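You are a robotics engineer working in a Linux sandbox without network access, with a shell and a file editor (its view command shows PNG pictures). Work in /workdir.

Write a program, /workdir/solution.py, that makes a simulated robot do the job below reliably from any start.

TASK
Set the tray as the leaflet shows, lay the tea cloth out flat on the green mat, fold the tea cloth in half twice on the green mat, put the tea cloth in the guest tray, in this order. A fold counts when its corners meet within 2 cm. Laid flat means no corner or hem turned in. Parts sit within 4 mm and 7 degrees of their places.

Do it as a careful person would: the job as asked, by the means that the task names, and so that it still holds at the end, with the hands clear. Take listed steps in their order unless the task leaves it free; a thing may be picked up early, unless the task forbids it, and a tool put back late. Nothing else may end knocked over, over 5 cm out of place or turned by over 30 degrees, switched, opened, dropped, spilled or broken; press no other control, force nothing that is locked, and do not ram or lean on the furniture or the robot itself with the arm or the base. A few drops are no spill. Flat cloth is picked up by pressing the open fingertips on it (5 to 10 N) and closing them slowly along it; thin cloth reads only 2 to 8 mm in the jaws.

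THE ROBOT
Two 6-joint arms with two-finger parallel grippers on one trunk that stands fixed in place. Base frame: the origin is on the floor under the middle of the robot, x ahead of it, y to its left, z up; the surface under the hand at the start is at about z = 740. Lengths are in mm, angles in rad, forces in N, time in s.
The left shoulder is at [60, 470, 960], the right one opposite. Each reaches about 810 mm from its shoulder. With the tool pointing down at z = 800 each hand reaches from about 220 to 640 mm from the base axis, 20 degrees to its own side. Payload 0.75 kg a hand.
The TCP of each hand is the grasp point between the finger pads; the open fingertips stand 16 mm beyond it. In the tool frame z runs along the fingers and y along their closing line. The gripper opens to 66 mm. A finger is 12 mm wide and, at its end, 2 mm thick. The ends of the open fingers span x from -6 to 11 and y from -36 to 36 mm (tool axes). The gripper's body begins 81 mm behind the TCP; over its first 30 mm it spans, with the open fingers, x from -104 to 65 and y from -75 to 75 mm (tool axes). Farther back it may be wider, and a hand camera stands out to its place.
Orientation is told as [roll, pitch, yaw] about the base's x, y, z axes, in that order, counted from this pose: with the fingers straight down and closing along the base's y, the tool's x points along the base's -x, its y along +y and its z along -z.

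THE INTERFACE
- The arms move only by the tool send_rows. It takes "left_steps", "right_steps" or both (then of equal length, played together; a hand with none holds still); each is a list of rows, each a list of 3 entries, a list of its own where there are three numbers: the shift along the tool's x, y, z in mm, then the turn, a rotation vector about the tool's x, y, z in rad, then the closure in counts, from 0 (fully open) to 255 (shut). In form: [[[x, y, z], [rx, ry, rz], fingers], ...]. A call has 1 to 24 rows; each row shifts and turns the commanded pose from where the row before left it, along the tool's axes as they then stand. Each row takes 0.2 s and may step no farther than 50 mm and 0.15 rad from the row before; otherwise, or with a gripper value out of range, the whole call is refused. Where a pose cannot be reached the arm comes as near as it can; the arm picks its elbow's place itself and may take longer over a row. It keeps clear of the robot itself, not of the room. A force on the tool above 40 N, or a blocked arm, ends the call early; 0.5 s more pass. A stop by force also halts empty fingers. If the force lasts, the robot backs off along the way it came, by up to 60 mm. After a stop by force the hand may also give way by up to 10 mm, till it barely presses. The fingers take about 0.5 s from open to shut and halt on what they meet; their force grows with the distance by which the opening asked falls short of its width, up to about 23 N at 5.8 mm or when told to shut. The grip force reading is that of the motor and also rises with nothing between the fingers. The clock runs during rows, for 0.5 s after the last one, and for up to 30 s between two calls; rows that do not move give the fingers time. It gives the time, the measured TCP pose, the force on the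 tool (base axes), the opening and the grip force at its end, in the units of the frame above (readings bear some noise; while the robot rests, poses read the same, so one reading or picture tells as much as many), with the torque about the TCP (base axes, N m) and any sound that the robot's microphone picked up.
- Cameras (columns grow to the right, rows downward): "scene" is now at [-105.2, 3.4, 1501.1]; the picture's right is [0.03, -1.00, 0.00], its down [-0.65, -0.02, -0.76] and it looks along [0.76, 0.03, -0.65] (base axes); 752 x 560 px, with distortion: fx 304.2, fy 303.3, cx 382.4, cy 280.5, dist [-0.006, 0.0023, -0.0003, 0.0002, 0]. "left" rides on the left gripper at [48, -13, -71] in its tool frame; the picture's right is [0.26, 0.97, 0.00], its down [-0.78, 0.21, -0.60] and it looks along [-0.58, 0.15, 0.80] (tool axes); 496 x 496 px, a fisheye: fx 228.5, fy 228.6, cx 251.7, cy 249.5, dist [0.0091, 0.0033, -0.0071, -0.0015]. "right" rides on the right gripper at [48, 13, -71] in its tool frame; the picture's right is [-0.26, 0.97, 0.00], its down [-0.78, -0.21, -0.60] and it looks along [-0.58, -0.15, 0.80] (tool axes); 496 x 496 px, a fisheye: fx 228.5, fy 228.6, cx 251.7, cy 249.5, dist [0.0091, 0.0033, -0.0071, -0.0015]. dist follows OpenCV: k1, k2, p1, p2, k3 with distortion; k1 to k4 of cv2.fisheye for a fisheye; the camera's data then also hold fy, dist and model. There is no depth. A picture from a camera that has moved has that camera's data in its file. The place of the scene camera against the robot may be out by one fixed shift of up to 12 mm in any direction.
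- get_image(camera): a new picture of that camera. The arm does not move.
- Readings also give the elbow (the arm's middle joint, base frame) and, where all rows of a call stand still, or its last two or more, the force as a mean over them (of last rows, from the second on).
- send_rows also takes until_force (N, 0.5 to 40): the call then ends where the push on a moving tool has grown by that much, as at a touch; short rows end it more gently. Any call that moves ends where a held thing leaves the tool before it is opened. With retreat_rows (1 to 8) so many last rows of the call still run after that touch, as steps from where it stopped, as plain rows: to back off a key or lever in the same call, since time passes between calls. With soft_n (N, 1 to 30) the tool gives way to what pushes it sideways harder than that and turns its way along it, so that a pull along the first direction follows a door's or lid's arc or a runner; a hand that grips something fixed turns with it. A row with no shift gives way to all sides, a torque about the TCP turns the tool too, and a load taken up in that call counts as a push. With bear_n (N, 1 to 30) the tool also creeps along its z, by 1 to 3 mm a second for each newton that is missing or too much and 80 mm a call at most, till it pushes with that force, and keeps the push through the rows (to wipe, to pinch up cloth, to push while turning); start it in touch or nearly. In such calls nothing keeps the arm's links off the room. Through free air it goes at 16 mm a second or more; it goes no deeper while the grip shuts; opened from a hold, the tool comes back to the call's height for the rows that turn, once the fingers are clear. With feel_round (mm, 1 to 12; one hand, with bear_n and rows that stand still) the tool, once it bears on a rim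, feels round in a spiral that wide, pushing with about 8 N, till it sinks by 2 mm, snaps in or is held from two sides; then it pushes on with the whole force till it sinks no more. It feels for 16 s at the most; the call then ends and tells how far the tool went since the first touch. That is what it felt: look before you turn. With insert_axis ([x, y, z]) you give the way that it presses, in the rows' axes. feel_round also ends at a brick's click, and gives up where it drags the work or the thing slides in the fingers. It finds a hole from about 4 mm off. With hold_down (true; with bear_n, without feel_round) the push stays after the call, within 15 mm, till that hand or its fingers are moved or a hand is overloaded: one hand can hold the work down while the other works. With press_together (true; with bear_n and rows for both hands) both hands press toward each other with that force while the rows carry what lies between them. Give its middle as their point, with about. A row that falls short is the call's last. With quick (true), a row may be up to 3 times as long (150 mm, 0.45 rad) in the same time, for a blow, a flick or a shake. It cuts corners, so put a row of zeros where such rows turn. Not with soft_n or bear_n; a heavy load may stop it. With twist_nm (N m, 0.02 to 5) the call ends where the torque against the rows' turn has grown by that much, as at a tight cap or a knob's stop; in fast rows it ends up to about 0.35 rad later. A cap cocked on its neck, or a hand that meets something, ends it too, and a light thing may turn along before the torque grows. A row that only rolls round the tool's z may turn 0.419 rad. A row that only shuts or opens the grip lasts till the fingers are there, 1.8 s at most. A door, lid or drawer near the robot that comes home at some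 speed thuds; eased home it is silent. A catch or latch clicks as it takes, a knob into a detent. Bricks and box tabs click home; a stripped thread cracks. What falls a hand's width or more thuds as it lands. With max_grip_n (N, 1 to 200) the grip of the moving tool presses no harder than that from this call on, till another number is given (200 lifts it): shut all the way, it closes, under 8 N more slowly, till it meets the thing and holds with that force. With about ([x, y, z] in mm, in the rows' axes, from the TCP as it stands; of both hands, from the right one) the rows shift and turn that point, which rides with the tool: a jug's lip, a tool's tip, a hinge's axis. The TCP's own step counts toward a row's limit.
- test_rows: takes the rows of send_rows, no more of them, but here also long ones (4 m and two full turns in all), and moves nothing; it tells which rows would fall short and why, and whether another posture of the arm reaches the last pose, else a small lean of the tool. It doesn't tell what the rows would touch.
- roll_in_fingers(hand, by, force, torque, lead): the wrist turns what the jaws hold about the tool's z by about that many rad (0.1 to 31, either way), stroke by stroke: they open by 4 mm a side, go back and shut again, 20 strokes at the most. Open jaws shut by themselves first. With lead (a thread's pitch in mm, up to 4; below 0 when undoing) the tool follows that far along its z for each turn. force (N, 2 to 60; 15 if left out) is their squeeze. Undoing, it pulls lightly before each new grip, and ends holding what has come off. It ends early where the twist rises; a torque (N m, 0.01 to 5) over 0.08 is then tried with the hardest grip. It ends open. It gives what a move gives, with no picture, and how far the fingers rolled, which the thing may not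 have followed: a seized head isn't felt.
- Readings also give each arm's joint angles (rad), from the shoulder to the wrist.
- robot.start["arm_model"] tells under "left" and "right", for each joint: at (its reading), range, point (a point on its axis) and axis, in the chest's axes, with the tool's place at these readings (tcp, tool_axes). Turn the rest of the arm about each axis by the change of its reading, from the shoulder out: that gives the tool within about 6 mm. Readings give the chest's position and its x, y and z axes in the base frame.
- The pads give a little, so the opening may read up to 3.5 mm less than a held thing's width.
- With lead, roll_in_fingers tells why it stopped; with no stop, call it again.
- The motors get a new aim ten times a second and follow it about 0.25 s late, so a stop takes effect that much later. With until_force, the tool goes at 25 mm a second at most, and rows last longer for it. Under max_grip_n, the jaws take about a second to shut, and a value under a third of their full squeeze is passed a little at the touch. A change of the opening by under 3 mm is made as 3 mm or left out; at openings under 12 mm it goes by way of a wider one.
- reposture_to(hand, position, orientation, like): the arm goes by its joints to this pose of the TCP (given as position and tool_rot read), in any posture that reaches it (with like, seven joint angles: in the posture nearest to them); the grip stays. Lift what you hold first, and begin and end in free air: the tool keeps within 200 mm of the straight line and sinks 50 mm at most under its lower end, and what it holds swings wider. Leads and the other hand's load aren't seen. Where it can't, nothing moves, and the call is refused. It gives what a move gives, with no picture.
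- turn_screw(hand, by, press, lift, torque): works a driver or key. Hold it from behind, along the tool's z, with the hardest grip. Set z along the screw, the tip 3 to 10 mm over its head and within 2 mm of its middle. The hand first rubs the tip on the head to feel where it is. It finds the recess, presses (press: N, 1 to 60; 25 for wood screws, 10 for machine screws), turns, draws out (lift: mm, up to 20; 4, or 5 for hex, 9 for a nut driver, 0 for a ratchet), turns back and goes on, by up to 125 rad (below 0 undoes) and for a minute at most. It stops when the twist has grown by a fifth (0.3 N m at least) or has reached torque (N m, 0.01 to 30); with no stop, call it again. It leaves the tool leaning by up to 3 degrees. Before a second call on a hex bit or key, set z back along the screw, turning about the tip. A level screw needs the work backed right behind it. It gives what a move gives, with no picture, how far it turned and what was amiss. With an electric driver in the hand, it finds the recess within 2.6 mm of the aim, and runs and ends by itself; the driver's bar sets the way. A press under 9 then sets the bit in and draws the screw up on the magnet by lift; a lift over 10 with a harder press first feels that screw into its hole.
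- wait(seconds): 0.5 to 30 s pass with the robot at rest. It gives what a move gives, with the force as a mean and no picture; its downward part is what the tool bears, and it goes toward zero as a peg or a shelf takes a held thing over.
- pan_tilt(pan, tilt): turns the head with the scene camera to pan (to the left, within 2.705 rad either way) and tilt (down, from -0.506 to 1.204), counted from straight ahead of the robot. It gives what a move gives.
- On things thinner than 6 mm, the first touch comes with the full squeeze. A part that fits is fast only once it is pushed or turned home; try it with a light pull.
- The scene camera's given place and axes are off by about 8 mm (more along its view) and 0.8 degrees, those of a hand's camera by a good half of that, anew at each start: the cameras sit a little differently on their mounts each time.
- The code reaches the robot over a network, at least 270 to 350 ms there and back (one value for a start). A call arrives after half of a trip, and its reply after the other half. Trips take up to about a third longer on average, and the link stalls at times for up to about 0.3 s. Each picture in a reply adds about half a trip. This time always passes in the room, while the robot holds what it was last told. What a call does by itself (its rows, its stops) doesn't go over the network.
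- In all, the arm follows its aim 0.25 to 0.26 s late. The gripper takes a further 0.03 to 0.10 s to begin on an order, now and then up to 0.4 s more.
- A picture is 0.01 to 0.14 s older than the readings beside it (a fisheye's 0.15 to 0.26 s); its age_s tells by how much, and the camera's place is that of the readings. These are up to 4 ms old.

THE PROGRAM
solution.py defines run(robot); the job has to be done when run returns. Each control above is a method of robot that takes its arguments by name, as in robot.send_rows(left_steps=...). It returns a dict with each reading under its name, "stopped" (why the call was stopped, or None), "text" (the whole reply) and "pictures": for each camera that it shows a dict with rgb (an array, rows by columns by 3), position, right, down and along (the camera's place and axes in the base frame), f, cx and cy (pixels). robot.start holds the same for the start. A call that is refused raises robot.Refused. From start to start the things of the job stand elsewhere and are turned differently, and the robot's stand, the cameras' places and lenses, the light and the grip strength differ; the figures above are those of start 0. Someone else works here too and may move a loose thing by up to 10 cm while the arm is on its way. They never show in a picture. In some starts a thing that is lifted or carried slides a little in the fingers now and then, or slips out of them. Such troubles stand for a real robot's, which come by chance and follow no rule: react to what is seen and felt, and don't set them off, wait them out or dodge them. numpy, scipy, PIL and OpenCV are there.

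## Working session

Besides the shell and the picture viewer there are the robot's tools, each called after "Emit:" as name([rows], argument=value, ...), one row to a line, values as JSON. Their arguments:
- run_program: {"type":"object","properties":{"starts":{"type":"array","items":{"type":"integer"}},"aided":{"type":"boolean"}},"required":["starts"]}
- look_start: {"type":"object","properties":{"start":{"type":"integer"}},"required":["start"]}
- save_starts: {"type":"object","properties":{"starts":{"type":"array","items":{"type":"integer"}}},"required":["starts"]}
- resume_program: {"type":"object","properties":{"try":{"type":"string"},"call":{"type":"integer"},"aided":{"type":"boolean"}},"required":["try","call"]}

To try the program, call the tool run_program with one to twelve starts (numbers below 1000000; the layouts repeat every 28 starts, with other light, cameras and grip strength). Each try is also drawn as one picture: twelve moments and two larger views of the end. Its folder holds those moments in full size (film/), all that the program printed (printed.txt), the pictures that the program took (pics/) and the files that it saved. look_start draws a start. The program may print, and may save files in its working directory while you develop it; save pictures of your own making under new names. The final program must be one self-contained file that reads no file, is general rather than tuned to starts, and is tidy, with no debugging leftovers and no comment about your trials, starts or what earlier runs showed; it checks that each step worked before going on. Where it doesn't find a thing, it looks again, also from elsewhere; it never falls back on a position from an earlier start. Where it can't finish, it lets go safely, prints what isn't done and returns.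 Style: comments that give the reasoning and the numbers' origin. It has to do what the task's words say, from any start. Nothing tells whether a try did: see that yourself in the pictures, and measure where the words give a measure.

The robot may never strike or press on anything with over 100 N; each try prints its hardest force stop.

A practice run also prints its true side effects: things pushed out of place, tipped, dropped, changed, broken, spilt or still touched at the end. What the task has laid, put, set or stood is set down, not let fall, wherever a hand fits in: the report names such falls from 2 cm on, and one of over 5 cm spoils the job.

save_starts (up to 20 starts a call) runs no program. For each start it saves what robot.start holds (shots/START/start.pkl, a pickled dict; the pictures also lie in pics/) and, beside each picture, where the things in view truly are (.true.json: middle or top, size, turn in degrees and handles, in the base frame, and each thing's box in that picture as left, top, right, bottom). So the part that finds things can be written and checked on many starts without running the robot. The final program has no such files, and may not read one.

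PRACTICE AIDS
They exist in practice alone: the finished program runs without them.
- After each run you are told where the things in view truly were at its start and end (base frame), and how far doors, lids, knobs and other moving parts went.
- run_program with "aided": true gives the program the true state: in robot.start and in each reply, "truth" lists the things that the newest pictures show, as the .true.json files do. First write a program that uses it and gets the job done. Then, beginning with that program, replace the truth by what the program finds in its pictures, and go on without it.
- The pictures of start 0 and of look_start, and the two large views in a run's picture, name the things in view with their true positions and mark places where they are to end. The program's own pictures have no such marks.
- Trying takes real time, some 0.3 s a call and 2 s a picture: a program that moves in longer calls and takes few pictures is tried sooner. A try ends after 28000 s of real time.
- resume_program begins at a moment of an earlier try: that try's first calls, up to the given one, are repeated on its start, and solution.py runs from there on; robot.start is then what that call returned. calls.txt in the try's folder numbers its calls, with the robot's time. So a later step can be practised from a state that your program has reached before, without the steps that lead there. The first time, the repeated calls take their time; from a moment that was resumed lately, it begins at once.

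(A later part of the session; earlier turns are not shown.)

```bash
cd /workdir && cat src/30_calibration.py src/40_arms.py
```

```text
# ------------------------------------------------------------- calibration
# The readings are off by degrees, but in a steady way: each joint has an offset, each
# arm's foot and each camera a small shift. These are fitted at the start, together with
# the places of mat and tray, so that the edges of mat, tray and fingertips fall where
# the pictures show them. All later work is done in the frame that results.

MAT_SIZE = np.array([380.0, 400.0])
TRAY_SIZE = np.array([300.0, 206.0])
TRAY_TOP = TABLE + 16.0
# A fingertip's outline in the tool frame, with y counted outward from its pad: the
# tip's two corners, a point up its back and one up its pad. Triangulated from hand
# pictures at several openings; the finger on the camera's side comes first.
FINGERTIP = np.array([
    [[8.43, 0.48, 17.97], [-1.24, 0.02, 16.33], [13.38, 12.06, -7.6], [-12.37, 3.21, -11.6]],
    [[8.45, 0.11, 16.77], [-1.44, -0.07, 16.35], [12.49, 14.37, -7.6], [-11.76, 2.85, -11.6]]])
TIP = np.array([3.5, 0.0, 16.5])    # the middle between the fingertips

# What is fitted, and how far (mm, rad) it is expected to lie from the given value.
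ARM_SPREAD = np.r_[0.02, 0.02, 0.02, 0.05, 0.05, 0.06,     # joint offsets
                   5, 5, 4, 0.005, 0.005,                  # the foot's shift and lean
                   4, 4, 4, 0.005, 0.005, 0.005]           # the camera on its mount
SPREAD = {"left": ARM_SPREAD, "right": ARM_SPREAD, "scene": np.r_[9, 9, 9, 0.01, 0.01, 0.01],
          "mat": np.r_[40, 40, 0.1], "tray": np.r_[40, 40, 0.1]}


class Calibration:
    def __init__(self, mat, tray):
        self.guess = {name: np.zeros(len(spread)) for name, spread in SPREAD.items()}
        self.guess.update(mat=np.array(mat, float), tray=np.array(tray, float))
        self.value = {name: guess.copy() for name, guess in self.guess.items()}
        self.sightings = []
        self.gain = {}

    def tool(self, hand, q):
        """True TCP and tool axes at read joint angles."""
        x = self.value[hand]
        position, axes = forward(hand, q + x[:6])[:2]
        lean = turn([x[9], x[10], 0])
        return SHOULDER[hand] + x[6:9] + lean @ (position - SHOULDER[hand]), lean @ axes

    def joints(self, hand, position, axes):
        """The joint readings at which the tool truly has this pose; None if out of reach."""
        x = self.value[hand]
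        back = turn([x[9], x[10], 0]).T
        q = inverse(hand, SHOULDER[hand] + back @ (position - SHOULDER[hand] - x[6:9]), back @ axes)
        if q is None or (q - x[:6] < JOINT_LOW).any() or (q - x[:6] > JOINT_HIGH).any():
            return None
        return q - x[:6]

    def mount(self, hand):
        x = self.value[hand]
        return MOUNT[hand][0] + x[11:14], turn(x[14:17]) @ MOUNT[hand][1]

    def place(self, view):
        """Give a view its true position and axes."""
        if view.name in HANDS:
            view.tcp, view.tool = self.tool(view.name, view.joints)
            shift, axes = self.mount(view.name)
            view.position, view.axes = view.tcp + view.tool @ shift, view.tool @ axes
        else:
            x = self.value["scene"]
            view.position, view.axes = view.given_position + x[:3], turn(x[3:]) @ view.given_axes
        return view

    def _edges(self, kind, view):
        """The model's edges as (from, to), each with its surface on the left as seen."""
        if kind == "fingers":
            lines = []
            for s in (1.0, -1.0):
                near, far, back, pad = (FINGERTIP[int(s == SIDE[view.name])] + [0, view.opening / 2, 0]) * [1, s, 1]
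                lines += [np.array(line)[::int(s)] for line in ((back, near), (near, far), (far, pad))]
            return view.tcp + np.array(lines) @ view.tool.T
        corners = rectangle(self.value[kind], MAT_SIZE if kind == "mat" else TRAY_SIZE)
        lines = at(np.stack([corners, np.roll(corners, -1, 0)], 1), TABLE)
        if kind == "mat":
            return lines[[0, 2, 3]]     # the leaflet may stand on the far edge
        facing = np.cross(lines[:, 1] - lines[:, 0], view.position - lines[:, 0])[:, 2] < 0
        lines[~facing, :, 2] = TRAY_TOP
        return lines

    def balance(self, views):
        """Take one camera's colour cast and exposure from the middle of the mat."""
        points = at(world(self.value["mat"], np.mgrid[-130:130:10, -130:130:10].reshape(2, -1).T), TABLE)
        colours = np.concatenate([view.colours(points) for view in views])
        green = (colours[:, 1] > 50) & (colours[:, 1] > colours[:, 0]) & (colours[:, 1] > colours[:, 2])
        if green.sum() > 100:
            gain = self.gain[views[0].name] = np.float32(MAT_COLOUR / np.median(colours[green], 0))
            for view in views:
                view.image *= gain

    def add(self, view):
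        kinds = [("mat", is_mat, is_table, 4), ("tray", is_wood, is_table, 4)]
        if view.name in HANDS:
            kinds.append(("fingers", is_finger, is_lit, 3))
        for kind, inside, outside, gap in kinds:
            pixels, normals = border(view.image, inside, outside, gap)
            rays = view.rays(pixels)
            self.sightings.append((view, kind, rays, unit(view.rays(pixels + normals) - rays)))

    def _match(self, sighting, gate):
        """The border points within gate (rad) of a model edge that runs their way, and which."""
        view, kind, rays, normals = sighting
        lines = self._edges(kind, self.place(view)) - view.position
        planes = unit(np.cross(lines[:, 0], lines[:, 1]))
        seen = rays @ view.axes.T
        across = np.cross(planes[None], seen[:, None])
        span = lines[:, 1] - lines[:, 0]
        share = -(across * lines[:, 0]).sum(-1) / ((across * span).sum(-1) + 1e-12)
        ahead = ((lines[:, 0] + share[..., None] * span) * seen[:, None]).sum(-1) > 0
        margin = 0.12 if kind == "fingers" else 0.04
        fits = ahead & (abs(share - 0.5) < 0.5 - margin) & (normals @ view.axes.T @ planes.T > 0.85)
        miss = np.where(fits, abs(seen @ planes.T), np.inf)
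        good = miss.min(1) < gate
        return view, kind, rays[good], miss.argmin(1)[good]

    def _misses(self, match):
        view, kind, rays, which = match
        lines = self._edges(kind, self.place(view)) - view.position
        return (rays @ view.axes.T * unit(np.cross(lines[:, 0], lines[:, 1]))[which]).sum(1)

    def solve(self, gates=(0.2, 0.12, 0.06, 0.03, 0.015, 0.008, 0.006, 0.006)):
        """Gauss-Newton with a gate that narrows. Returns the number of points that fit,
        by camera and kind."""
        first = dict(zip(SPREAD, np.cumsum([0] + [len(s) for s in SPREAD.values()])))
        spread = np.concatenate(list(SPREAD.values()))
        for gate in gates:
            # Other wood lies near the tray, so it is matched only once the mat has been.
            matches = [self._match(s, gate) for s in self.sightings if s[1] != "tray" or gate < 0.1]
            matches = [m for m in matches if len(m[3]) > 5]
            for _ in range(2):
                normal = np.eye(len(spread))
                slope = np.concatenate([self.value[n] - self.guess[n] for n in SPREAD]) / spread
                for match in matches:
                    miss = self._misses(match)
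                    jacobian = np.zeros((len(miss), len(spread)))
                    for name in (match[0].name, match[1]):
                        for i, step in enumerate(SPREAD.get(name, ())):
                            self.value[name][i] += 1e-3 * step
                            jacobian[:, first[name] + i] = (self._misses(match) - miss) / 1e-3
                            self.value[name][i] -= 1e-3 * step
                    # Points along one edge share their errors: an edge counts as 10 points at most.
                    counts = np.bincount(match[3])[match[3]]
                    weight = np.minimum(1, 10 / counts) / ((gate / 3) ** 2 + miss ** 2)
                    normal += jacobian.T @ (weight[:, None] * jacobian)
                    slope += jacobian.T @ (weight * miss)
                change = -np.linalg.solve(normal, slope) * spread
                for name in SPREAD:
                    self.value[name] += change[first[name]:first[name] + len(SPREAD[name])]
        fitted = {}
        for view, kind, rays, _ in matches:
            fitted[view.name, kind] = fitted.get((view.name, kind), 0) + len(rays)
        return fitted


def box_of(outline):
    """Place (x, y, yaw within 45 degrees) and size of the smallest rectangle round an outline."""
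    centre, size, angle = cv2.minAreaRect(np.asarray(outline, np.float32))
    yaw = wrap(np.radians(angle), np.pi / 2)
    swapped = abs(wrap(np.radians(angle) - yaw, np.pi)) > 1
    return np.r_[centre, yaw], np.array(size[::-1] if swapped else size)


def find_mat_and_tray(scene):
    """Rough places of mat and tray in a scene picture; None for what is not there."""
    plan = Plan(scene, (500, 0), (700, 1500), TABLE, 3.0)
    mat = tray = None
    for outline in plan.blobs(opened(is_mat(plan.image), 5), 0.5 * MAT_SIZE.prod())[:1]:
        mat, size = box_of(outline)
        mat[:2] = world(mat, (MAT_SIZE - size) / 2)     # measured from the near right corner
    least = 0.25
    for outline in plan.blobs(opened(is_wood(plan.image), 5), 0.6 * TRAY_SIZE.prod()):
        place, size = box_of(outline)
        if size[1] > size[0]:
            place[2], size = wrap(place[2] + np.pi / 2, np.pi), size[::-1]
        misfit = abs(np.log(size / TRAY_SIZE)).max()
        if misfit < least:
            tray, least = place, misfit
    return mat, tray


# ------------------------------------------------------------------ motion
# A joint comes to rest short of its aim by its friction, and the shoulder and elbow sag.
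# Both were read off joint angles against commands and are added to the aim beforehand.

FRICTION = np.array([2.3, 12.5, 7.0, 2.5, 3.0, 2.5]) * 1e-3     # rad
TAKE_UP = np.array([2.0, 2.0, 5.0, 4.0, 4.0, 4.0]) * 1e-3       # travel over which it is added
STIFFNESS = 2.0                         # N per mm that the aim lies below a surface
FULL_OPEN = 66.0
FAST, STEADY, SLOW = 34.0, 20.0, 8.0    # mm a row
TURN_ARM = 300.0                        # a turn of 1 rad counts as so many mm of path


def sag(hand, q):
    elbow, wrist = (norm((p - SHOULDER[hand])[:2]) for p in forward(hand, q)[2:])
    return np.array([0, 2.3e-5 * (elbow + 1.4 * wrist), 2.7e-5 * (wrist - elbow), 0, 0, 0])


def between(a, b, share):
    """The pose that share of the way from pose a to pose b."""
    return a[0] + share * (b[0] - a[0]), a[1] @ turn(share * turn_of(a[1].T @ b[1]))


class Arms:
    """Both arms in the calibrated frame. A pose is (fingertips' middle, tool axes)."""

    def __init__(self, robot):
        self.robot = robot
        self.calibration = Calibration(np.zeros(3), np.zeros(3))
        self.q, self.opening, self.force = {}, {}, {}
        self._read(robot.start)
        self.aim = {hand: self.q[hand] - sag(hand, self.q[hand]) for hand in HANDS}
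        self.closure = {hand: 0 for hand in HANDS}

    def _read(self, reply):
        self.reply = reply
        for hand in HANDS:
            axes = Rotation.from_euler("xyz", reply[hand + "_tool_rot"]).as_matrix() @ tool_axes(0.0)
            q = inverse(hand, np.array(reply[hand + "_position"], float), axes)
            read = np.array(reply[hand + "_joint angles"])[[0, 1, 3, 4, 5, 6]] * JOINT_SIGN[hand]
            self.q[hand] = q if q is not None and abs(q - read).max() < 0.02 else read
            self.opening[hand] = reply[hand + "_grip_width"]
            self.force[hand] = np.array(reply.get(hand + "_mean force", reply[hand + "_contact_force"]))

    def pose(self, hand, q=None):
        position, axes = self.calibration.tool(hand, self.q[hand] if q is None else q)
        return position + axes @ TIP, axes

    def joints(self, hand, pose):
        return self.calibration.joints(hand, pose[0] - pose[1] @ TIP, pose[1])

    def look(self, camera):
        view = View(camera, self.robot.get_image(camera=camera)["pictures"][camera])
        view.opening = self.opening.get(camera)
        view.image *= self.calibration.gain.get(camera, 1)
        return self.calibration.place(view)

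    def _send(self, aims, bearable="as was asked", **options):
        """Play joint aims, one a row and hand. Returns whether it was stopped for the bearable reason."""
        count = len(next(iter(aims.values())))
        size = int(np.ceil(count / np.ceil(count / 24)))
        for first in range(0, count, size):
            steps = {}
            for hand, series in aims.items():
                steps[hand + "_steps"] = rows = []
                position, axes = forward(hand, self.aim[hand])[:2]
                for aim, closure in series[first:first + size]:
                    ahead, turned = forward(hand, aim)[:2]
                    shift, twist = (ahead - position) @ axes, turn_of(axes.T @ turned)
                    rows.append([shift.round(3).tolist(), twist.round(5).tolist(), int(closure)])
                    position, axes, self.aim[hand], self.closure[hand] = ahead, turned, aim, closure
            reply = self.robot.send_rows(**steps, **options)
            self._read(reply)
            if reply["stopped"]:
                for hand in aims:       # a stop sets the command to the measured pose
                    self.aim[hand] = self.q[hand].copy()
                if bearable not in reply["stopped"]:
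                    raise Trouble("a move was " + reply["stopped"].split(";")[0])
                return True
        return False

    def _track(self, hand, poses, lengths, shares):
        """Joint angles at those shares of a chain of straight lines from the present pose."""
        chain = [self.pose(hand)] + poses
        ends = np.r_[0, np.cumsum(lengths)]
        track = []
        for s in shares * ends[-1]:
            i = min(np.searchsorted(ends, s, "right"), len(poses)) - 1
            track.append(self.joints(hand, between(chain[i], chain[i + 1], (s - ends[i]) / lengths[i])))
        if track[-1] is None:
            raise Trouble("the %s hand can't reach %s" % (hand, poses[-1][0].round()))
        # Where the line leaves the arm's range, the joints go straight across the gap.
        track = [self.q[hand]] + track
        known = [i for i, q in enumerate(track) if q is not None]
        return np.array([np.interp(np.arange(1, len(track)), known, [track[i][j] for i in known])
                         for j in range(6)]).T

    def _lengths(self, hand, poses):
        chain = [self.pose(hand)] + poses
        return [max(norm(b[0] - a[0]), TURN_ARM * norm(turn_of(a[1].T @ b[1])), 1e-3)
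                for a, b in zip(chain, chain[1:])]

    def move(self, paths, speed=FAST, opening=None, free=True, **options):
        """Move hands through poses: paths is {hand: pose or list of poses}. Paths with equally
        many poses keep step. opening is one width, or two between which it changes on the way.
        free says that the hands end clear of everything."""
        paths = {hand: path if isinstance(path, list) else [path] for hand, path in paths.items()}
        lengths = {hand: self._lengths(hand, path) for hand, path in paths.items()}
        if len({len(path) for path in paths.values()}) == 1:
            lengths = dict.fromkeys(paths, np.max(list(lengths.values()), 0))
        length = max(sum(legs) for legs in lengths.values())
        count = int(np.ceil(length / speed))
        while True:
            # Ease in and out, so that nothing swings and the joints end on their friction's edge.
            pace = np.ones(count)
            if length > 8:
                pace = np.r_[0.5, pace[1:], 0.55, 0.25]
            shares = np.cumsum(pace) / pace.sum()
            tracks = {hand: self._track(hand, path, lengths[hand], shares) for hand, path in paths.items()}
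            aims, leans = {}, {}
            for hand, track in tracks.items():
                closures = [self.closure[hand] if opening is None else
                            self.counts(np.interp(share, (0, 1), np.broadcast_to(opening, 2))) for share in shares]
                before = self.q[hand]
                lean = np.clip((self.aim[hand] + sag(hand, before) - before) / FRICTION, -1, 1)
                aims[hand], sure = [], np.zeros(6)
                for q, closure in zip(track, closures):
                    lean = np.clip(lean + (q - before) / TAKE_UP, -1, 1)
                    sure = np.where((q - before) * lean >= 0, sure + abs(q - before), 0)
                    aims[hand].append((q - sag(hand, q) + lean * FRICTION, closure))
                    before = q
                leans[hand] = lean, sure > 2 * TAKE_UP
            if all(self._within_a_row(hand, aims[hand]) for hand in aims):
                break
            count += 1 + count // 4
        gaps = [hands_apart([self.pose(hand, tracks[hand][i] if hand in tracks else None) for hand in HANDS])
                for i in range(len(shares))]
        if min(gaps) < min(-4.0, gaps[0] - 1):      # the model is some 15 mm too fat
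            raise Trouble("the hands would touch each other")
        stopped = self._send(aims, **options)
        if free and not stopped:
            # What a joint still lacks is a steady error of the aim; later moves make up for it.
            for hand, (lean, moved) in leans.items():
                resting = self.q[hand] - sag(hand, self.q[hand]) + lean * FRICTION
                self.aim[hand] = np.where(moved, resting, self.aim[hand])
        return stopped

    def _within_a_row(self, hand, aims):
        poses = [forward(hand, aim)[:2] for aim in [self.aim[hand]] + [a[0] for a in aims]]
        return all(norm(b[0] - a[0]) < 49 and norm(turn_of(a[1].T @ b[1])) < 0.147
                   for a, b in zip(poses, poses[1:]))

    def centre(self, targets, offset=np.zeros(3), within=0.7):
        """Bring the fingertips, or a point at that offset from them in the tool's axes, over
        {hand: (x, y)}. Only the arm's foot and the wrist turn: they have little friction."""
        def spot(hand, q):
            position, axes = self.calibration.tool(hand, q)
            return (position + axes @ (TIP + offset))[:2]

        for _ in range(4):
            aims = {}
            for hand, target in targets.items():
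                here = spot(hand, self.q[hand])
                if norm(target[:2] - here) > within:
                    joints = np.eye(6)[[0, 4]]
                    levers = np.array([spot(hand, self.q[hand] + 1e-3 * j) - here for j in joints]) / 1e-3
                    change = np.linalg.solve(levers.T, target[:2] - here) @ joints
                    aims[hand] = [(self.aim[hand] + np.clip(1.1 * change, -0.03, 0.03), self.closure[hand])]
            if not aims:
                break
            self._send(aims)

    @staticmethod
    def counts(opening):
        return int(round(255 * (1 - np.clip(opening / FULL_OPEN, 0, 1))))

    def grip(self, hands, openings, **options):
        """Rows that stand still and take the fingers through these openings (mm)."""
        self._send({hand: [(self.aim[hand], self.counts(w)) for w in openings] for hand in hands}, **options)

    def glide(self, hands, openings):
        """The same at an even 0.2 s a row: a slight roll to and fro keeps rows from waiting."""
        roll = np.array([0, 0, 0, 0, 0, 0.002])
        aims = {hand: self.aim[hand] for hand in hands}
        rows = {hand: [(aims[hand] + i % 2 * roll, self.counts(w)) for i, w in enumerate(openings)] for hand in hands}
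        # Cloth that brushes the pads while it buckles can count as a thing that got lost.
        if self._send(rows, "left the tool"):
            self._send({hand: rows[hand][-1:] for hand in hands}, "left the tool")

    def press(self, hands, force):
        """With the fingertips on something, shift their aim until they push with about that force.
        Returns how far each aim was raised."""
        raised = dict.fromkeys(hands, 0.0)
        for _ in range(5):
            aims = {}
            for hand in hands:
                step = np.clip((self.force[hand][2] - force) / STIFFNESS, -4, 3)
                position, axes = forward(hand, self.aim[hand])[:2]
                aim = inverse(hand, position + step * UP, axes)
                if abs(step) > 1.2 and aim is not None:
                    aims[hand] = [(aim, self.closure[hand])]
                    raised[hand] += step
            if not aims:
                break
            self._send(aims)
        return raised

    def reaches(self, hand, pose):
        """Whether the pose leaves every joint room for corrections."""
        q = self.joints(hand, pose)
        return q is not None and (q > JOINT_LOW + 0.09).all() and (q < JOINT_HIGH - 0.06).all()

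    def swung(self, hand, point, axes, least=0.0, most=1.3):
        """A pose at point: these axes with the fingers swung away from the shoulder (close by,
        toward it) just as far as the reach needs. None if there is none."""
        outward = bearing(point - SHOULDER[hand])
        for tilt in sorted(np.arange(least - 0.6, most + 1e-6, 0.03), key=lambda tilt: abs(tilt - least)):
            pose = np.array(point, float), turn(tilt * np.array([np.sin(outward), -np.cos(outward), 0])) @ axes
            if self.reaches(hand, pose):
                return pose
        return None

    def reaching(self, hand, point, yaw=None, least=0.0, most=1.0):
        """The same from upright fingers."""
        yaw = bearing(point - SHOULDER[hand]) if yaw is None else yaw
        return self.swung(hand, point, tool_axes(yaw), least, most)

    def parked(self, hand):
        """Beside the table's middle, where the hand hides nothing from the scene camera."""
        return np.array([290.0, 640.0 * SIDE[hand], 985.0]), tool_axes(0.0)

    def park(self, hands=HANDS):
        paths = {}
        for hand in hands:
            position, axes = self.pose(hand)
            # Up first: at 900 the fingertips clear all that stands on the table.
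            rise = self.swung(hand, at(position, 900.0), axes) if position[2] < 880 else None
            paths[hand] = ([rise] if rise else []) + [self.parked(hand)]
        self.move(paths)


def calibrate(arms):
    """Find mat and tray, and fit the errors of arms and cameras."""
    arms.park()
    for pan, tilt in ((0.0, 0.85), (0.0, 0.7), (0.25, 0.95), (-0.25, 0.95)):
        arms.robot.pan_tilt(pan=pan, tilt=tilt)
        arms.robot.wait(seconds=0.5)
        scene = arms.look("scene")
        mat, tray = find_mat_and_tray(scene)
        if mat is not None and tray is not None:
            break
    else:
        raise Trouble("the green mat or the guest tray was not found")
    calibration = arms.calibration = Calibration(mat, tray)
    views = {"scene": [scene], "left": [], "right": []}
    # Each hand looks at the edges from places and turns that move every joint. Entries:
    # x from the mat's middle, y from it toward the hand's side, height, yaw inward, tilt.
    near_mat = [(-160, 40, 980, 0.2, 0.0), (-60, 20, 900, 0.9, 0.4), (-150, 0, 890, -0.1, 0.0)]
    aside = [(-130, 290, 960, 0.5, 0.0), (0, 270, 900, 0.8, 0.0), (-140, 250, 900, 0.0, 0.35)]
    for first in HANDS:
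        for stations in zip(near_mat, aside):
            poses = {}
            for hand in HANDS:
                x, y, z, yaw, tilt = stations[hand != first]
                point = at(mat[:2] + [x, y * SIDE[hand]], z)
                point[0] = np.clip(point[0], 280, 430)      # short of the leaflet
                poses[hand] = arms.reaching(hand, point, -yaw * SIDE[hand], tilt)
            arms.move({hand: pose for hand, pose in poses.items() if pose})
            arms.grip(HANDS, [FULL_OPEN])
            for hand in HANDS:
                views[hand].append(arms.look(hand))
    for series in views.values():
        calibration.balance(series)
        for view in series:
            calibration.add(view)
    fitted = calibration.solve()
    calibration.sightings = []
    for hand in HANDS:
        if fitted.get((hand, "mat"), 0) < 200 or fitted.get((hand, "fingers"), 0) < 100:
            raise Trouble("the %s hand's camera could not be calibrated" % hand)
    return fitted
```

```bash
cd /workdir && cat src/50_room.py src/70_seeing_cloth.py src/80_cloth.py
```

```text
# --------------------------------------------------------------- obstacles

BASKET_SIZE = np.array([180.0, 200.0])
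BASKET_TOP = TABLE + 30.0
BASKET_FLOOR = TABLE + 5.0
LEAFLET_TOP = TABLE + 270.0


# The gripper as boxes in its tool frame, from its silhouettes: the fingers' rails, the block
# on its stalk, the camera, the motor with the wrist.
HAND_BOXES = np.array([[[-38, -77, -112], [30, 77, -64]], [[-116, -30, -138], [-30, 30, -94]],
                       [[28, -28, -112], [66, 28, -55]], [[-42, -42, -235], [46, 42, -110]]]) - TIP
HAND_BODY = np.concatenate([np.stack(np.meshgrid(*(np.linspace(a, b, 2 + int((b - a) / 24)) for a, b in box.T)), -1)
                           .reshape(-1, 3) for box in HAND_BOXES])


def hand_points(opening):
    """Points all over a hand in its tool axes, counted from the fingertips' middle. A finger
    widens from 12 x 2 mm at its end to about 44 x 42 mm at the body."""
    fingers = [[x - TIP[0], s * (opening / 2 + y), -back] for back in (0, 8, 16, 26, 38, 52, 68, 84)
               for x in (max(-1.5 - 0.38 * back, -22), 3.5, min(8.5 + 0.2 * back, 22))
               for y in (0, 2 + back / 2) for s in (-1, 1)]
    return np.concatenate([HAND_BODY, fingers])


def hands_apart(poses):
    """The gap between the two grippers at these poses."""
    if norm(poses[0][0] - poses[1][0]) > 450:
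        return 100.0
    gaps = []
    for (position, axes), (other, other_axes) in (poses, poses[::-1]):
        points = ((position + hand_points(50.0) @ axes.T - other) @ other_axes)[:, None]
        beyond = np.maximum(HAND_BOXES[:, 0] - points, points - HAND_BOXES[:, 1])
        gaps.append((norm(np.maximum(beyond, 0)) + np.minimum(beyond.max(-1), 0)).min())
    return min(*gaps, 100.0)


class Room:
    """What stands on the table, each thing as an upright box with rounded corners."""

    def __init__(self):
        self.things = {}
        self.put("deck", (-130, 0, 0), (600, 1600), 845.0)     # the robot's own, as the hand cameras show it

    def put(self, name, place, size, top, rounding=0.0):
        self.things[name] = np.array(place, float), np.array(size) / 2 - rounding, top, rounding

    def beside(self, name, points):
        """How far points lie outside a thing, seen from above."""
        if name not in self.things:
            return np.full(np.shape(points)[:-1], np.inf)
        place, half, _, rounding = self.things[name]
        beyond = abs(local(place, points)) - half
        return norm(np.maximum(beyond, 0)) + np.minimum(beyond.max(-1), 0) - rounding

    def distance(self, points, skip=()):
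        """The least gap between any of the points and any thing."""
        return min((np.maximum(self.beside(name, points), points[..., 2] - thing[2]).min()
                    for name, thing in self.things.items() if name not in skip), default=np.inf)

    def clearance(self, pose, opening, skip=()):
        """The gap that a hand leaves to the things, and its body to the table."""
        points = pose[0] + hand_points(opening) @ pose[1].T
        return min(self.distance(points, skip), points[:len(HAND_BODY), 2].min() - TABLE)

    def find_basket(self, scene, tray):
        """By its size. Cloth in it hides stretches of the rim, so it is also tried with the cloth."""
        plan = Plan(scene, (480, 100), (560, 1100), BASKET_TOP - 5, 2.0)
        elsewhere = (abs(local(tray, plan.grid)) < TRAY_SIZE / 2 + 30).all(-1) | (self.beside("leaflet", plan.grid) < 0)
        bamboo = opened(is_bamboo(plan.image) & ~elsewhere, 2)
        for mask in (bamboo, closed(bamboo | cloth_mask(plan), 3)):
            for outline in plan.blobs(mask, 1500):
                place, size = box_of(outline)
                within = (abs(local(place, plan.grid)) < size / 2).all(-1)
                if (abs(np.sort(size) - BASKET_SIZE) < 22).all() and bamboo[within].mean() > 0.05:
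                    self.put("basket", place, np.maximum(size, BASKET_SIZE[np.argsort(size)]), BASKET_TOP, 25.0)
                    return

    def find_leaflet(self, scene, mat):
        """The leaflet leans back from its foot, which is the near border of the big pale patch."""
        plan = Plan(scene, mat[:2] + [290, 0], (320, 900), TABLE, 2.0)
        for outline in plan.blobs(opened(is_pale(plan.image), 3), 15000)[:1]:
            ys = np.unique(outline[:, 1])
            xs = np.array([outline[outline[:, 1] == y, 0].min() for y in ys])
            half = len(ys) // 2
            slope = np.median((xs[half:2 * half] - xs[:half]) / (ys[half:2 * half] - ys[:half]))
            foot = np.median(xs - slope * ys)
            ends = np.percentile(ys[abs(xs - slope * ys - foot) < 12], [0, 100])
            place = np.array([foot + slope * ends.mean(), ends.mean(), -np.arctan(slope)])
            self.put("leaflet", np.r_[world(place, [90, 0]), place[2]], (180, np.ptp(ends) + 10), LEAFLET_TOP)


# -------------------------------------------------------- seeing the cloth

CLOTH = 300.0                       # the side of the square tea cloth
STRIPES = np.array([1, 3, 5]) / 6   # where its white stripes meet two of its hems


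def cloth_mask(plan):
    """The blue parts and the stripes and sheen between them."""
    blue = opened(is_blue(plan.image), 3)
    beside = cv2.distanceTransform(np.uint8(~blue), cv2.DIST_L2, 3) * plan.scale < 7
    return opened(closed(blue, int(11 / plan.scale) | 1) | (beside & is_pale(plan.image, -0.17)), 3)


class Corner:
    """A tip of an outline: where it is, its angle, and which way the cloth lies from it."""

    def __init__(self, outline, index):
        self.index, self.point = index, outline[index]
        arms = [outline[(index + s * np.arange(4, 17)) % len(outline)] for s in (-1, 1)]
        self.back, self.ahead = (unit(arm[-5:].mean(0) - arm[:5].mean(0)) for arm in arms)
        self.angle = (bearing(self.back) - bearing(self.ahead)) % (2 * np.pi)
        self.inward = heading(bearing(self.ahead) + self.angle / 2)
        # Blur rounds a tip off, and a turned-in tip is missing altogether: the gap between
        # the outline and the point where its two edges would meet tells which.
        a, b = (arm.mean(0) for arm in arms)
        along = np.linalg.lstsq(np.stack([self.back, -self.ahead], 1), b - a, rcond=None)[0][0]
        self.tip = a + along * self.back
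        self.blunt = norm(outline - self.tip).min()
        if self.blunt > 6:
            self.tip = self.point


class Shape:
    """The cloth's outline on a level plane, counter-clockwise in steps of 2 mm."""
    STEP = 2.0

    def __init__(self, view, outline, z):
        self.view, self.z = view, z
        if cv2.contourArea(np.float32(outline), oriented=True) < 0:
            outline = outline[::-1]
        outline = sum(np.roll(outline, k, 0) for k in range(-2, 3)) / 5
        ring = np.concatenate([outline, outline[:1]])
        run = np.r_[0, np.cumsum(norm(np.diff(ring, axis=0)))]
        self.outline = np.stack([np.interp(np.arange(0, run[-1], self.STEP), run, c) for c in ring.T], 1)
        self.area = area(self.outline)
        self.place, self.size = box_of(self.outline)
        back, ahead = (np.roll(self.outline, k, 0) - self.outline for k in (11, -11))
        angle = (bearing(back) - bearing(ahead)) % (2 * np.pi)
        sharpest = angle <= np.min([np.roll(angle, k) for k in range(-10, 11)], 0)
        self.corners = [Corner(self.outline, i) for i in np.flatnonzero(sharpest & (angle < 2.45))]
        for corner in self.corners:
            self._judge(corner)

    @classmethod
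    def seen(cls, view, centre, size, z=TABLE + 2, scale=1.0, least_area=6000):
        plan = Plan(view, centre, size, z, scale)
        found = plan.blobs(cloth_mask(plan), least_area)
        return cls(view, found[0], z) if found else None

    def depth(self, points):
        """How far inside the outline points lie; negative outside."""
        ring = np.float32(self.outline)
        points = np.asarray(points, float)
        found = [cv2.pointPolygonTest(ring, tuple(p), True) for p in points.reshape(-1, 2)]
        return np.reshape(found, points.shape[:-1])

    def edge(self, first, second):
        """The outline from one corner on to another."""
        count = (second.index - first.index) % len(self.outline)
        return np.roll(self.outline, -first.index, 0)[:count + 1]

    def _stripes(self, corner, way):
        """How far from a corner white stripes meet the outline, going on (1) or back (-1)."""
        steps = np.arange(9, 50)
        rim = self.outline[(corner.index + way * steps) % len(self.outline)]
        along = unit(np.roll(self.outline, -4, 0) - np.roll(self.outline, 4, 0))
        inward = left_of(along[(corner.index + way * steps) % len(self.outline)])
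        red = np.mean([self.view.colours(at(rim + depth * inward, self.z))[:, 0] for depth in (10, 13, 16)], 0)
        # A stripe gives back about three times the red of the blue ground; sheen up to 1.5 times.
        peaks = (red > 1.6 * np.percentile(red, 40)) & (red >= np.roll(red, 1)) & (red >= np.roll(red, -1))
        return norm(rim[peaks] - corner.tip)

    def _judge(self, corner):
        """At a real corner a stripe meets one of the two hems a sixth of the side away, and none
        meets the other. striped says which (1 ahead, -1 back); it is 0 at the end of a fold."""
        corner.striped = 0
        if 0.9 < corner.angle < 2.0:
            ahead, back = self._stripes(corner, 1), self._stripes(corner, -1)
            for way, these, others in ((1, ahead, back), (-1, back, ahead)):
                if len(these) and (abs(these - STRIPES[0] * CLOTH) < 13).all() and not (others < 75).any():
                    corner.striped = way

    def hem(self, first, second):
        """Whether the outline from one corner to the next could be one whole hem."""
        length = self.STEP * (len(self.edge(first, second)) - 1)
        return 0.8 * CLOTH < length < 1.1 * CLOTH and norm(first.tip - second.tip) > 0.85 * length

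    def nearest(self, point, within=np.inf):
        """The corner nearest to a point; None if there is none so near."""
        near = [corner for corner in self.corners if norm(corner.tip - point) < within]
        return min(near, key=lambda corner: norm(corner.tip - point), default=None)

    def inside(self, point, way, depth):
        """The spot on the line through point along `way` where it has entered the cloth by depth."""
        line = point + np.arange(-40.0, 60.0)[:, None] * way
        return line[np.argmax(self.depth(line) > 0)] + depth * way

    def chords(self, across):
        """Cuts through the outline along `across`, clear of its two sides: their ends, (n, 2, 2)."""
        s, t = self.outline @ across, self.outline @ left_of(across)
        stations = np.linspace(t.min() + 30, t.max() - 30, 12)
        ends = np.array([[s[near].min(), s[near].max()] for near in abs(t - stations[:, None]) < self.STEP])
        return ends[..., None] * across + stations[:, None, None] * left_of(across)

    def halving(self, across, insets):
        """The two ends, right one first, of the line that halves the cloth along about `across`,
        so far inside the outline. It is square to the two edges that it crosses."""
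        middles = self.chords(left_of(across)).mean(1)
        across = unit(middles[:6].mean(0) - middles[6:].mean(0))
        middle = np.median(self.chords(across).mean(1) @ across)
        edges = self.chords(left_of(across))[4:8].mean(0)
        edges += (middle - edges @ across)[:, None] * across
        return edges + np.array([[insets[0]], [-insets[1]]]) * left_of(across)

    def square(self):
        """The four corners, counter-clockwise from the near right, if the cloth lies open with
        no more than ripples in it; else None."""
        corners = [self.nearest(point, 60) for point in rectangle(self.place, self.size)]
        if all(corners) and self.area > 0.75 * CLOTH ** 2 and all(
                first.angle < 2.0 and self.hem(first, second) for first, second in zip(corners, corners[1:] + corners)):
            return corners
        return None


def square_place(tips):
    """The place (x, y, yaw) of the square that fits four tips best."""
    centre, model = tips.mean(0), rectangle(np.zeros(3), (1, 1))
    return np.r_[centre, np.arctan2((left_of(model) * (tips - centre)).sum(), (model * (tips - centre)).sum())]


# ------------------------------------------------------ handling the cloth

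PINCH_FORCE = 7.0       # N on the open fingertips; the task says 5 to 10
CORNER_GRIP = 42.0      # openings to pinch from: narrow at a corner, to gather little,
WIDE_GRIP = 58.0        # and wide where it is crumpled, so that all layers buckle
CORNER_TILT = 0.3       # keeps the grippers' bodies apart at the two ends of a hem
# How a hanging strip comes down taut while its foot stays put, from a catenary that
# friction just holds: the hand's way ahead and its height, as shares of the length.
LAYING = np.array([[0, 1.05], [0.17, 0.93], [0.35, 0.82], [0.52, 0.69], [0.68, 0.54], [0.8, 0.41],
                   [0.88, 0.29], [0.94, 0.18], [0.98, 0.08], [1, 0]])


def rising(start, end):
    """Stations from one to another, up first and across later."""
    shares = np.arange(1, 7)[:, None] / 6
    return start + shares ** np.array([1.5, 1.5, 0.8, 1.5, 1.5])[:len(start)] * (end - start)


def laying(start, end, length):
    """Stations that lay down what hangs by that length. What the way has beyond the length
    is used up early: brushing over the mat turns the hem backward, so that it can't tuck in."""
    way = norm((end - start)[:2])
    brushed = np.minimum(np.linspace(0, 2.2, len(LAYING)), 1) * max(way - length, 0)
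    ahead = LAYING[:, 0] * length + brushed
    stations = start + (ahead / ahead[-1])[:, None] * (end - start)
    stations[:, 2] = end[2] + LAYING[:, 1] * length
    return stations


class Pair:
    """Both hands as they hold one line of the cloth. A station is that line's middle (x, y, z),
    its bearing from the right hand to the left, and its length."""

    def __init__(self, arms, room, poses, upright=False):
        self.arms, self.room = arms, room
        left, right = (poses[hand][0] for hand in HANDS)
        self.start = np.r_[(left + right) / 2, bearing(left - right), norm((left - right)[:2])]
        self.axes = {hand: tool_axes(yaw_of(axes), CORNER_TILT) if upright else axes
                     for hand, (_, axes) in poses.items()}

    def station(self, xy, z, turned=0.0):
        return np.r_[xy, z, self.start[3] + turned, self.start[4]]

    def paths(self, stations):
        """The hands' poses at the stations; None if they can't reach or would meet."""
        paths = {hand: [] for hand in HANDS}
        for x, y, z, angle, span in stations:
            poses = [self.arms.swung(hand, at([x, y] + SIDE[hand] * span / 2 * heading(angle), z),
                                     about_z(angle - self.start[3]) @ self.axes[hand]) for hand in HANDS]
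            if not all(poses) or hands_apart(poses) < 6 or min(self.room.clearance(pose, 0.0) for pose in poses) < 3:
                return None
            for hand, pose in zip(HANDS, poses):
                paths[hand].append(pose)
        return paths

    def go(self, stations, speed, **options):
        paths = self.paths(stations)
        if paths is None:
            raise Trouble("the hands can't reach where the cloth has to go")
        self.arms.move(paths, speed, **options)


class ClothHands:
    """Looking at the cloth, pinching it, stroking it and letting it go."""

    def __init__(self, arms, room):
        self.arms, self.room = arms, room
        self.mat, self.tray = arms.calibration.value["mat"], arms.calibration.value["tray"]

    def survey(self):
        """The cloth's outline from the scene camera, with the hands out of the way."""
        self.arms.park()
        scene = self.arms.look("scene")
        self.room.find_leaflet(scene, self.mat)
        self.room.find_basket(scene, self.tray)
        shape = Shape.seen(scene, self.mat[:2], (560, 1300))
        if shape is None:
            raise Trouble("the tea cloth is not to be seen")
        return shape

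    def free_width(self):
        """The stretch of y over which the mat is free of the basket."""
        ys = self.mat[1] + np.arange(-200.0, 201.0, 2.0)
        xs = self.mat[0] + np.arange(-170.0, 171.0, 20.0)
        free = self.room.beside("basket", np.stack(np.meshgrid(xs, ys), -1)).min(1) > 0
        return ys[0], ys[np.argmin(np.r_[free, False]) - 1]

    def come_over(self, poses, opening):
        """To low poses; from afar by way of a height that clears all on the table."""
        paths = {}
        for hand, (point, axes) in poses.items():
            above = None
            if norm((self.arms.pose(hand)[0] - point)[:2]) > 100:
                above = self.arms.swung(hand, at(point + [0, 50 * SIDE[hand], 0], max(point[2], 880.0)), axes)
            paths[hand] = [above or (point, axes), (point, axes)]
        self.arms.move(paths, opening=opening)

    def close_up(self, poses, height, size):
        """Hover over the poses and outline the cloth there with each hand's own camera."""
        self.come_over({hand: self.arms.swung(hand, point + height * UP, axes) or (point + 45 * UP, axes)
                        for hand, (point, axes) in poses.items()}, FULL_OPEN)
        self.arms.grip(poses, [FULL_OPEN])
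        return {hand: Shape.seen(self.arms.look(hand), point, size, point[2], size / 400, 1000)
                for hand, (point, _) in poses.items()}

    def touching(self, hand, xy, yaw, opening, least=0.0, floor=TABLE, skip=()):
        """Both fingertips on the floor round xy, closing across yaw. For reach the hand tilts
        about its closing line only, so that both fingers press alike. None if there is no room."""
        for tilt in np.arange(least, 0.86, 0.04):
            axes = tool_axes(yaw, tilt)
            # Tilted, a fingertip stands on its corner, 5 mm from its middle.
            point = at(xy, floor) - axes @ np.array([5.0, 0, 0.9]) * min(1, tilt / 0.15)
            if self.arms.reaches(hand, (point, axes)) and self.arms.joints(hand, (point + 45 * UP, axes)) is not None:
                return (point, axes) if self.room.clearance((point, axes), opening, skip) > 4 else None
        return None

    def corner_pose(self, hand, shape, corner, yaw, opening=CORNER_GRIP):
        """The pinch nearest to a corner that has both fingertips well on the cloth, or None."""
        across = left_of(heading(yaw)) * (opening / 2 + 1)
        for inset in np.arange(22.0, 80.0, 2.0):
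            spots = corner.tip + inset * corner.inward + np.arange(-10, 11, 2)[:, None] * left_of(corner.inward)
            margins = np.minimum(shape.depth(spots + across), shape.depth(spots - across))
            if margins.max() > 5.5:
                return self.touching(hand, spots[margins.argmax()], yaw, opening, CORNER_TILT)
        return None

    def corner_poses(self, hand, shape, corner):
        """The best few pinches. Closing across the corner leaves the least crease; other ways
        serve where reach or room forbid that."""
        poses = []
        for twist in (0.0, 0.4, -0.4, 0.8, -0.8, np.pi / 2):
            for flip in (0.0, np.pi):
                pose = len(poses) < 5 and self.corner_pose(hand, shape, corner, bearing(corner.inward) + twist + flip)
                poses += [pose] if pose else []
        return poses

    def bear_down(self, poses, force):
        """From just above, press the fingertips on the cloth. Returns each aim's height over its pose."""
        self.arms.move({hand: (point - 2 * UP, axes) for hand, (point, axes) in poses.items()}, SLOW, free=False)
        return {hand: raised - 2 for hand, raised in self.arms.press(poses, force).items()}

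    def pinch(self, poses, opening, lift=20.0):
        """Press the open fingertips on the cloth, close slowly and lift a little. Returns the
        hands that got nothing."""
        arms = self.arms
        self.come_over({hand: (point + 30 * UP, axes) for hand, (point, axes) in poses.items()}, opening)
        self.bear_down(poses, PINCH_FORCE)
        # Under 12 mm the jaws go by way of a wider opening, so the last step is one jump.
        arms.glide(poses, np.linspace(opening, 14, 9)[1:])
        arms.grip(poses, [0, 0])
        arms.move({hand: (point + lift * UP, axes) for hand, (point, axes) in poses.items()}, SLOW)
        return [hand for hand in poses if not self.holds(hand)]

    def holds(self, hand):
        return self.arms.closure[hand] == 255 and self.arms.opening[hand] > 0.6

    def pinch_corners(self, corners, poses):
        """Pinch {hand: corner} at about these poses, each placed anew by a close look.
        Returns how far from the tips the hands hold."""
        insets = {}
        for opening in (CORNER_GRIP, WIDE_GRIP):
            for hand, near in self.close_up(poses, 70.0, 180.0).items():
                found = near and near.nearest(corners[hand].tip, 25)
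                pose = found and self.corner_pose(hand, near, found, yaw_of(poses[hand][1]), opening)
                if not pose:
                    raise Trouble("a corner of the tea cloth is not where it was")
                poses, insets[hand] = {**poses, hand: pose}, norm(pose[0][:2] - found.tip)
            poses = {hand: poses[hand] for hand in self.pinch(poses, opening)}
            if not poses:
                return insets
        raise Trouble("a corner of the tea cloth could not be pinched")

    def unpinch(self, hands, opening):
        """The pinch backwards: pressing while the fingers open irons its crease out."""
        poses = {}
        for hand in hands:
            point, axes = self.arms.pose(hand)
            poses[hand] = self.touching(hand, point[:2], yaw_of(axes), opening)
        pressing = {hand: pose for hand, pose in poses.items() if pose}
        if pressing:
            self.bear_down(pressing, PINCH_FORCE - 1)
        self.arms.glide(hands, np.r_[np.linspace(14, opening, 6), opening, opening])
        self.back_off(hands)

    def let_go(self, hands):
        self.arms.grip(hands, [32.0])
        self.back_off(hands)

    def back_off(self, hands):
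        paths = {}
        for hand in hands:
            point, axes = self.arms.pose(hand)
            paths[hand] = [self.arms.swung(hand, point + way, axes) or (point, axes)
                           for way in (12 * UP, 20 * UP - 50 * axes[:, 2])]
        self.arms.move(paths, 14)

    def stroking(self, hand, start, end):
        """The two poses of a stroke with shut fingers, or None."""
        yaw = bearing((start + end) / 2 - SHOULDER[hand][:2])
        farther = max(start, end, key=lambda xy: norm(xy - SHOULDER[hand][:2]))
        for yaw in (yaw, yaw + 0.6, yaw - 0.6):
            pose = self.touching(hand, farther, yaw, 0.0)
            if pose:
                path = [(pose[0] + at(xy - farther, 0.0), pose[1]) for xy in (start, end)]
                if all(self.arms.reaches(hand, pose) and self.room.clearance(pose, 0.0) > 2 for pose in path):
                    return path
        return None

    def stroke(self, paths):
        """Press shut fingertips on the cloth and slide them: the cloth clings to them more than to the mat."""
        starts = {hand: path[0] for hand, path in paths.items()}
        self.come_over({hand: (point + 35 * UP, axes) for hand, (point, axes) in starts.items()}, 0.0)
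        heights = self.bear_down(starts, PINCH_FORCE)
        self.arms.move({hand: [(point + (heights[hand] - 1) * UP, axes) for point, axes in path]
                        for hand, path in paths.items()}, SLOW, free=False)
        self.back_off(paths)
```

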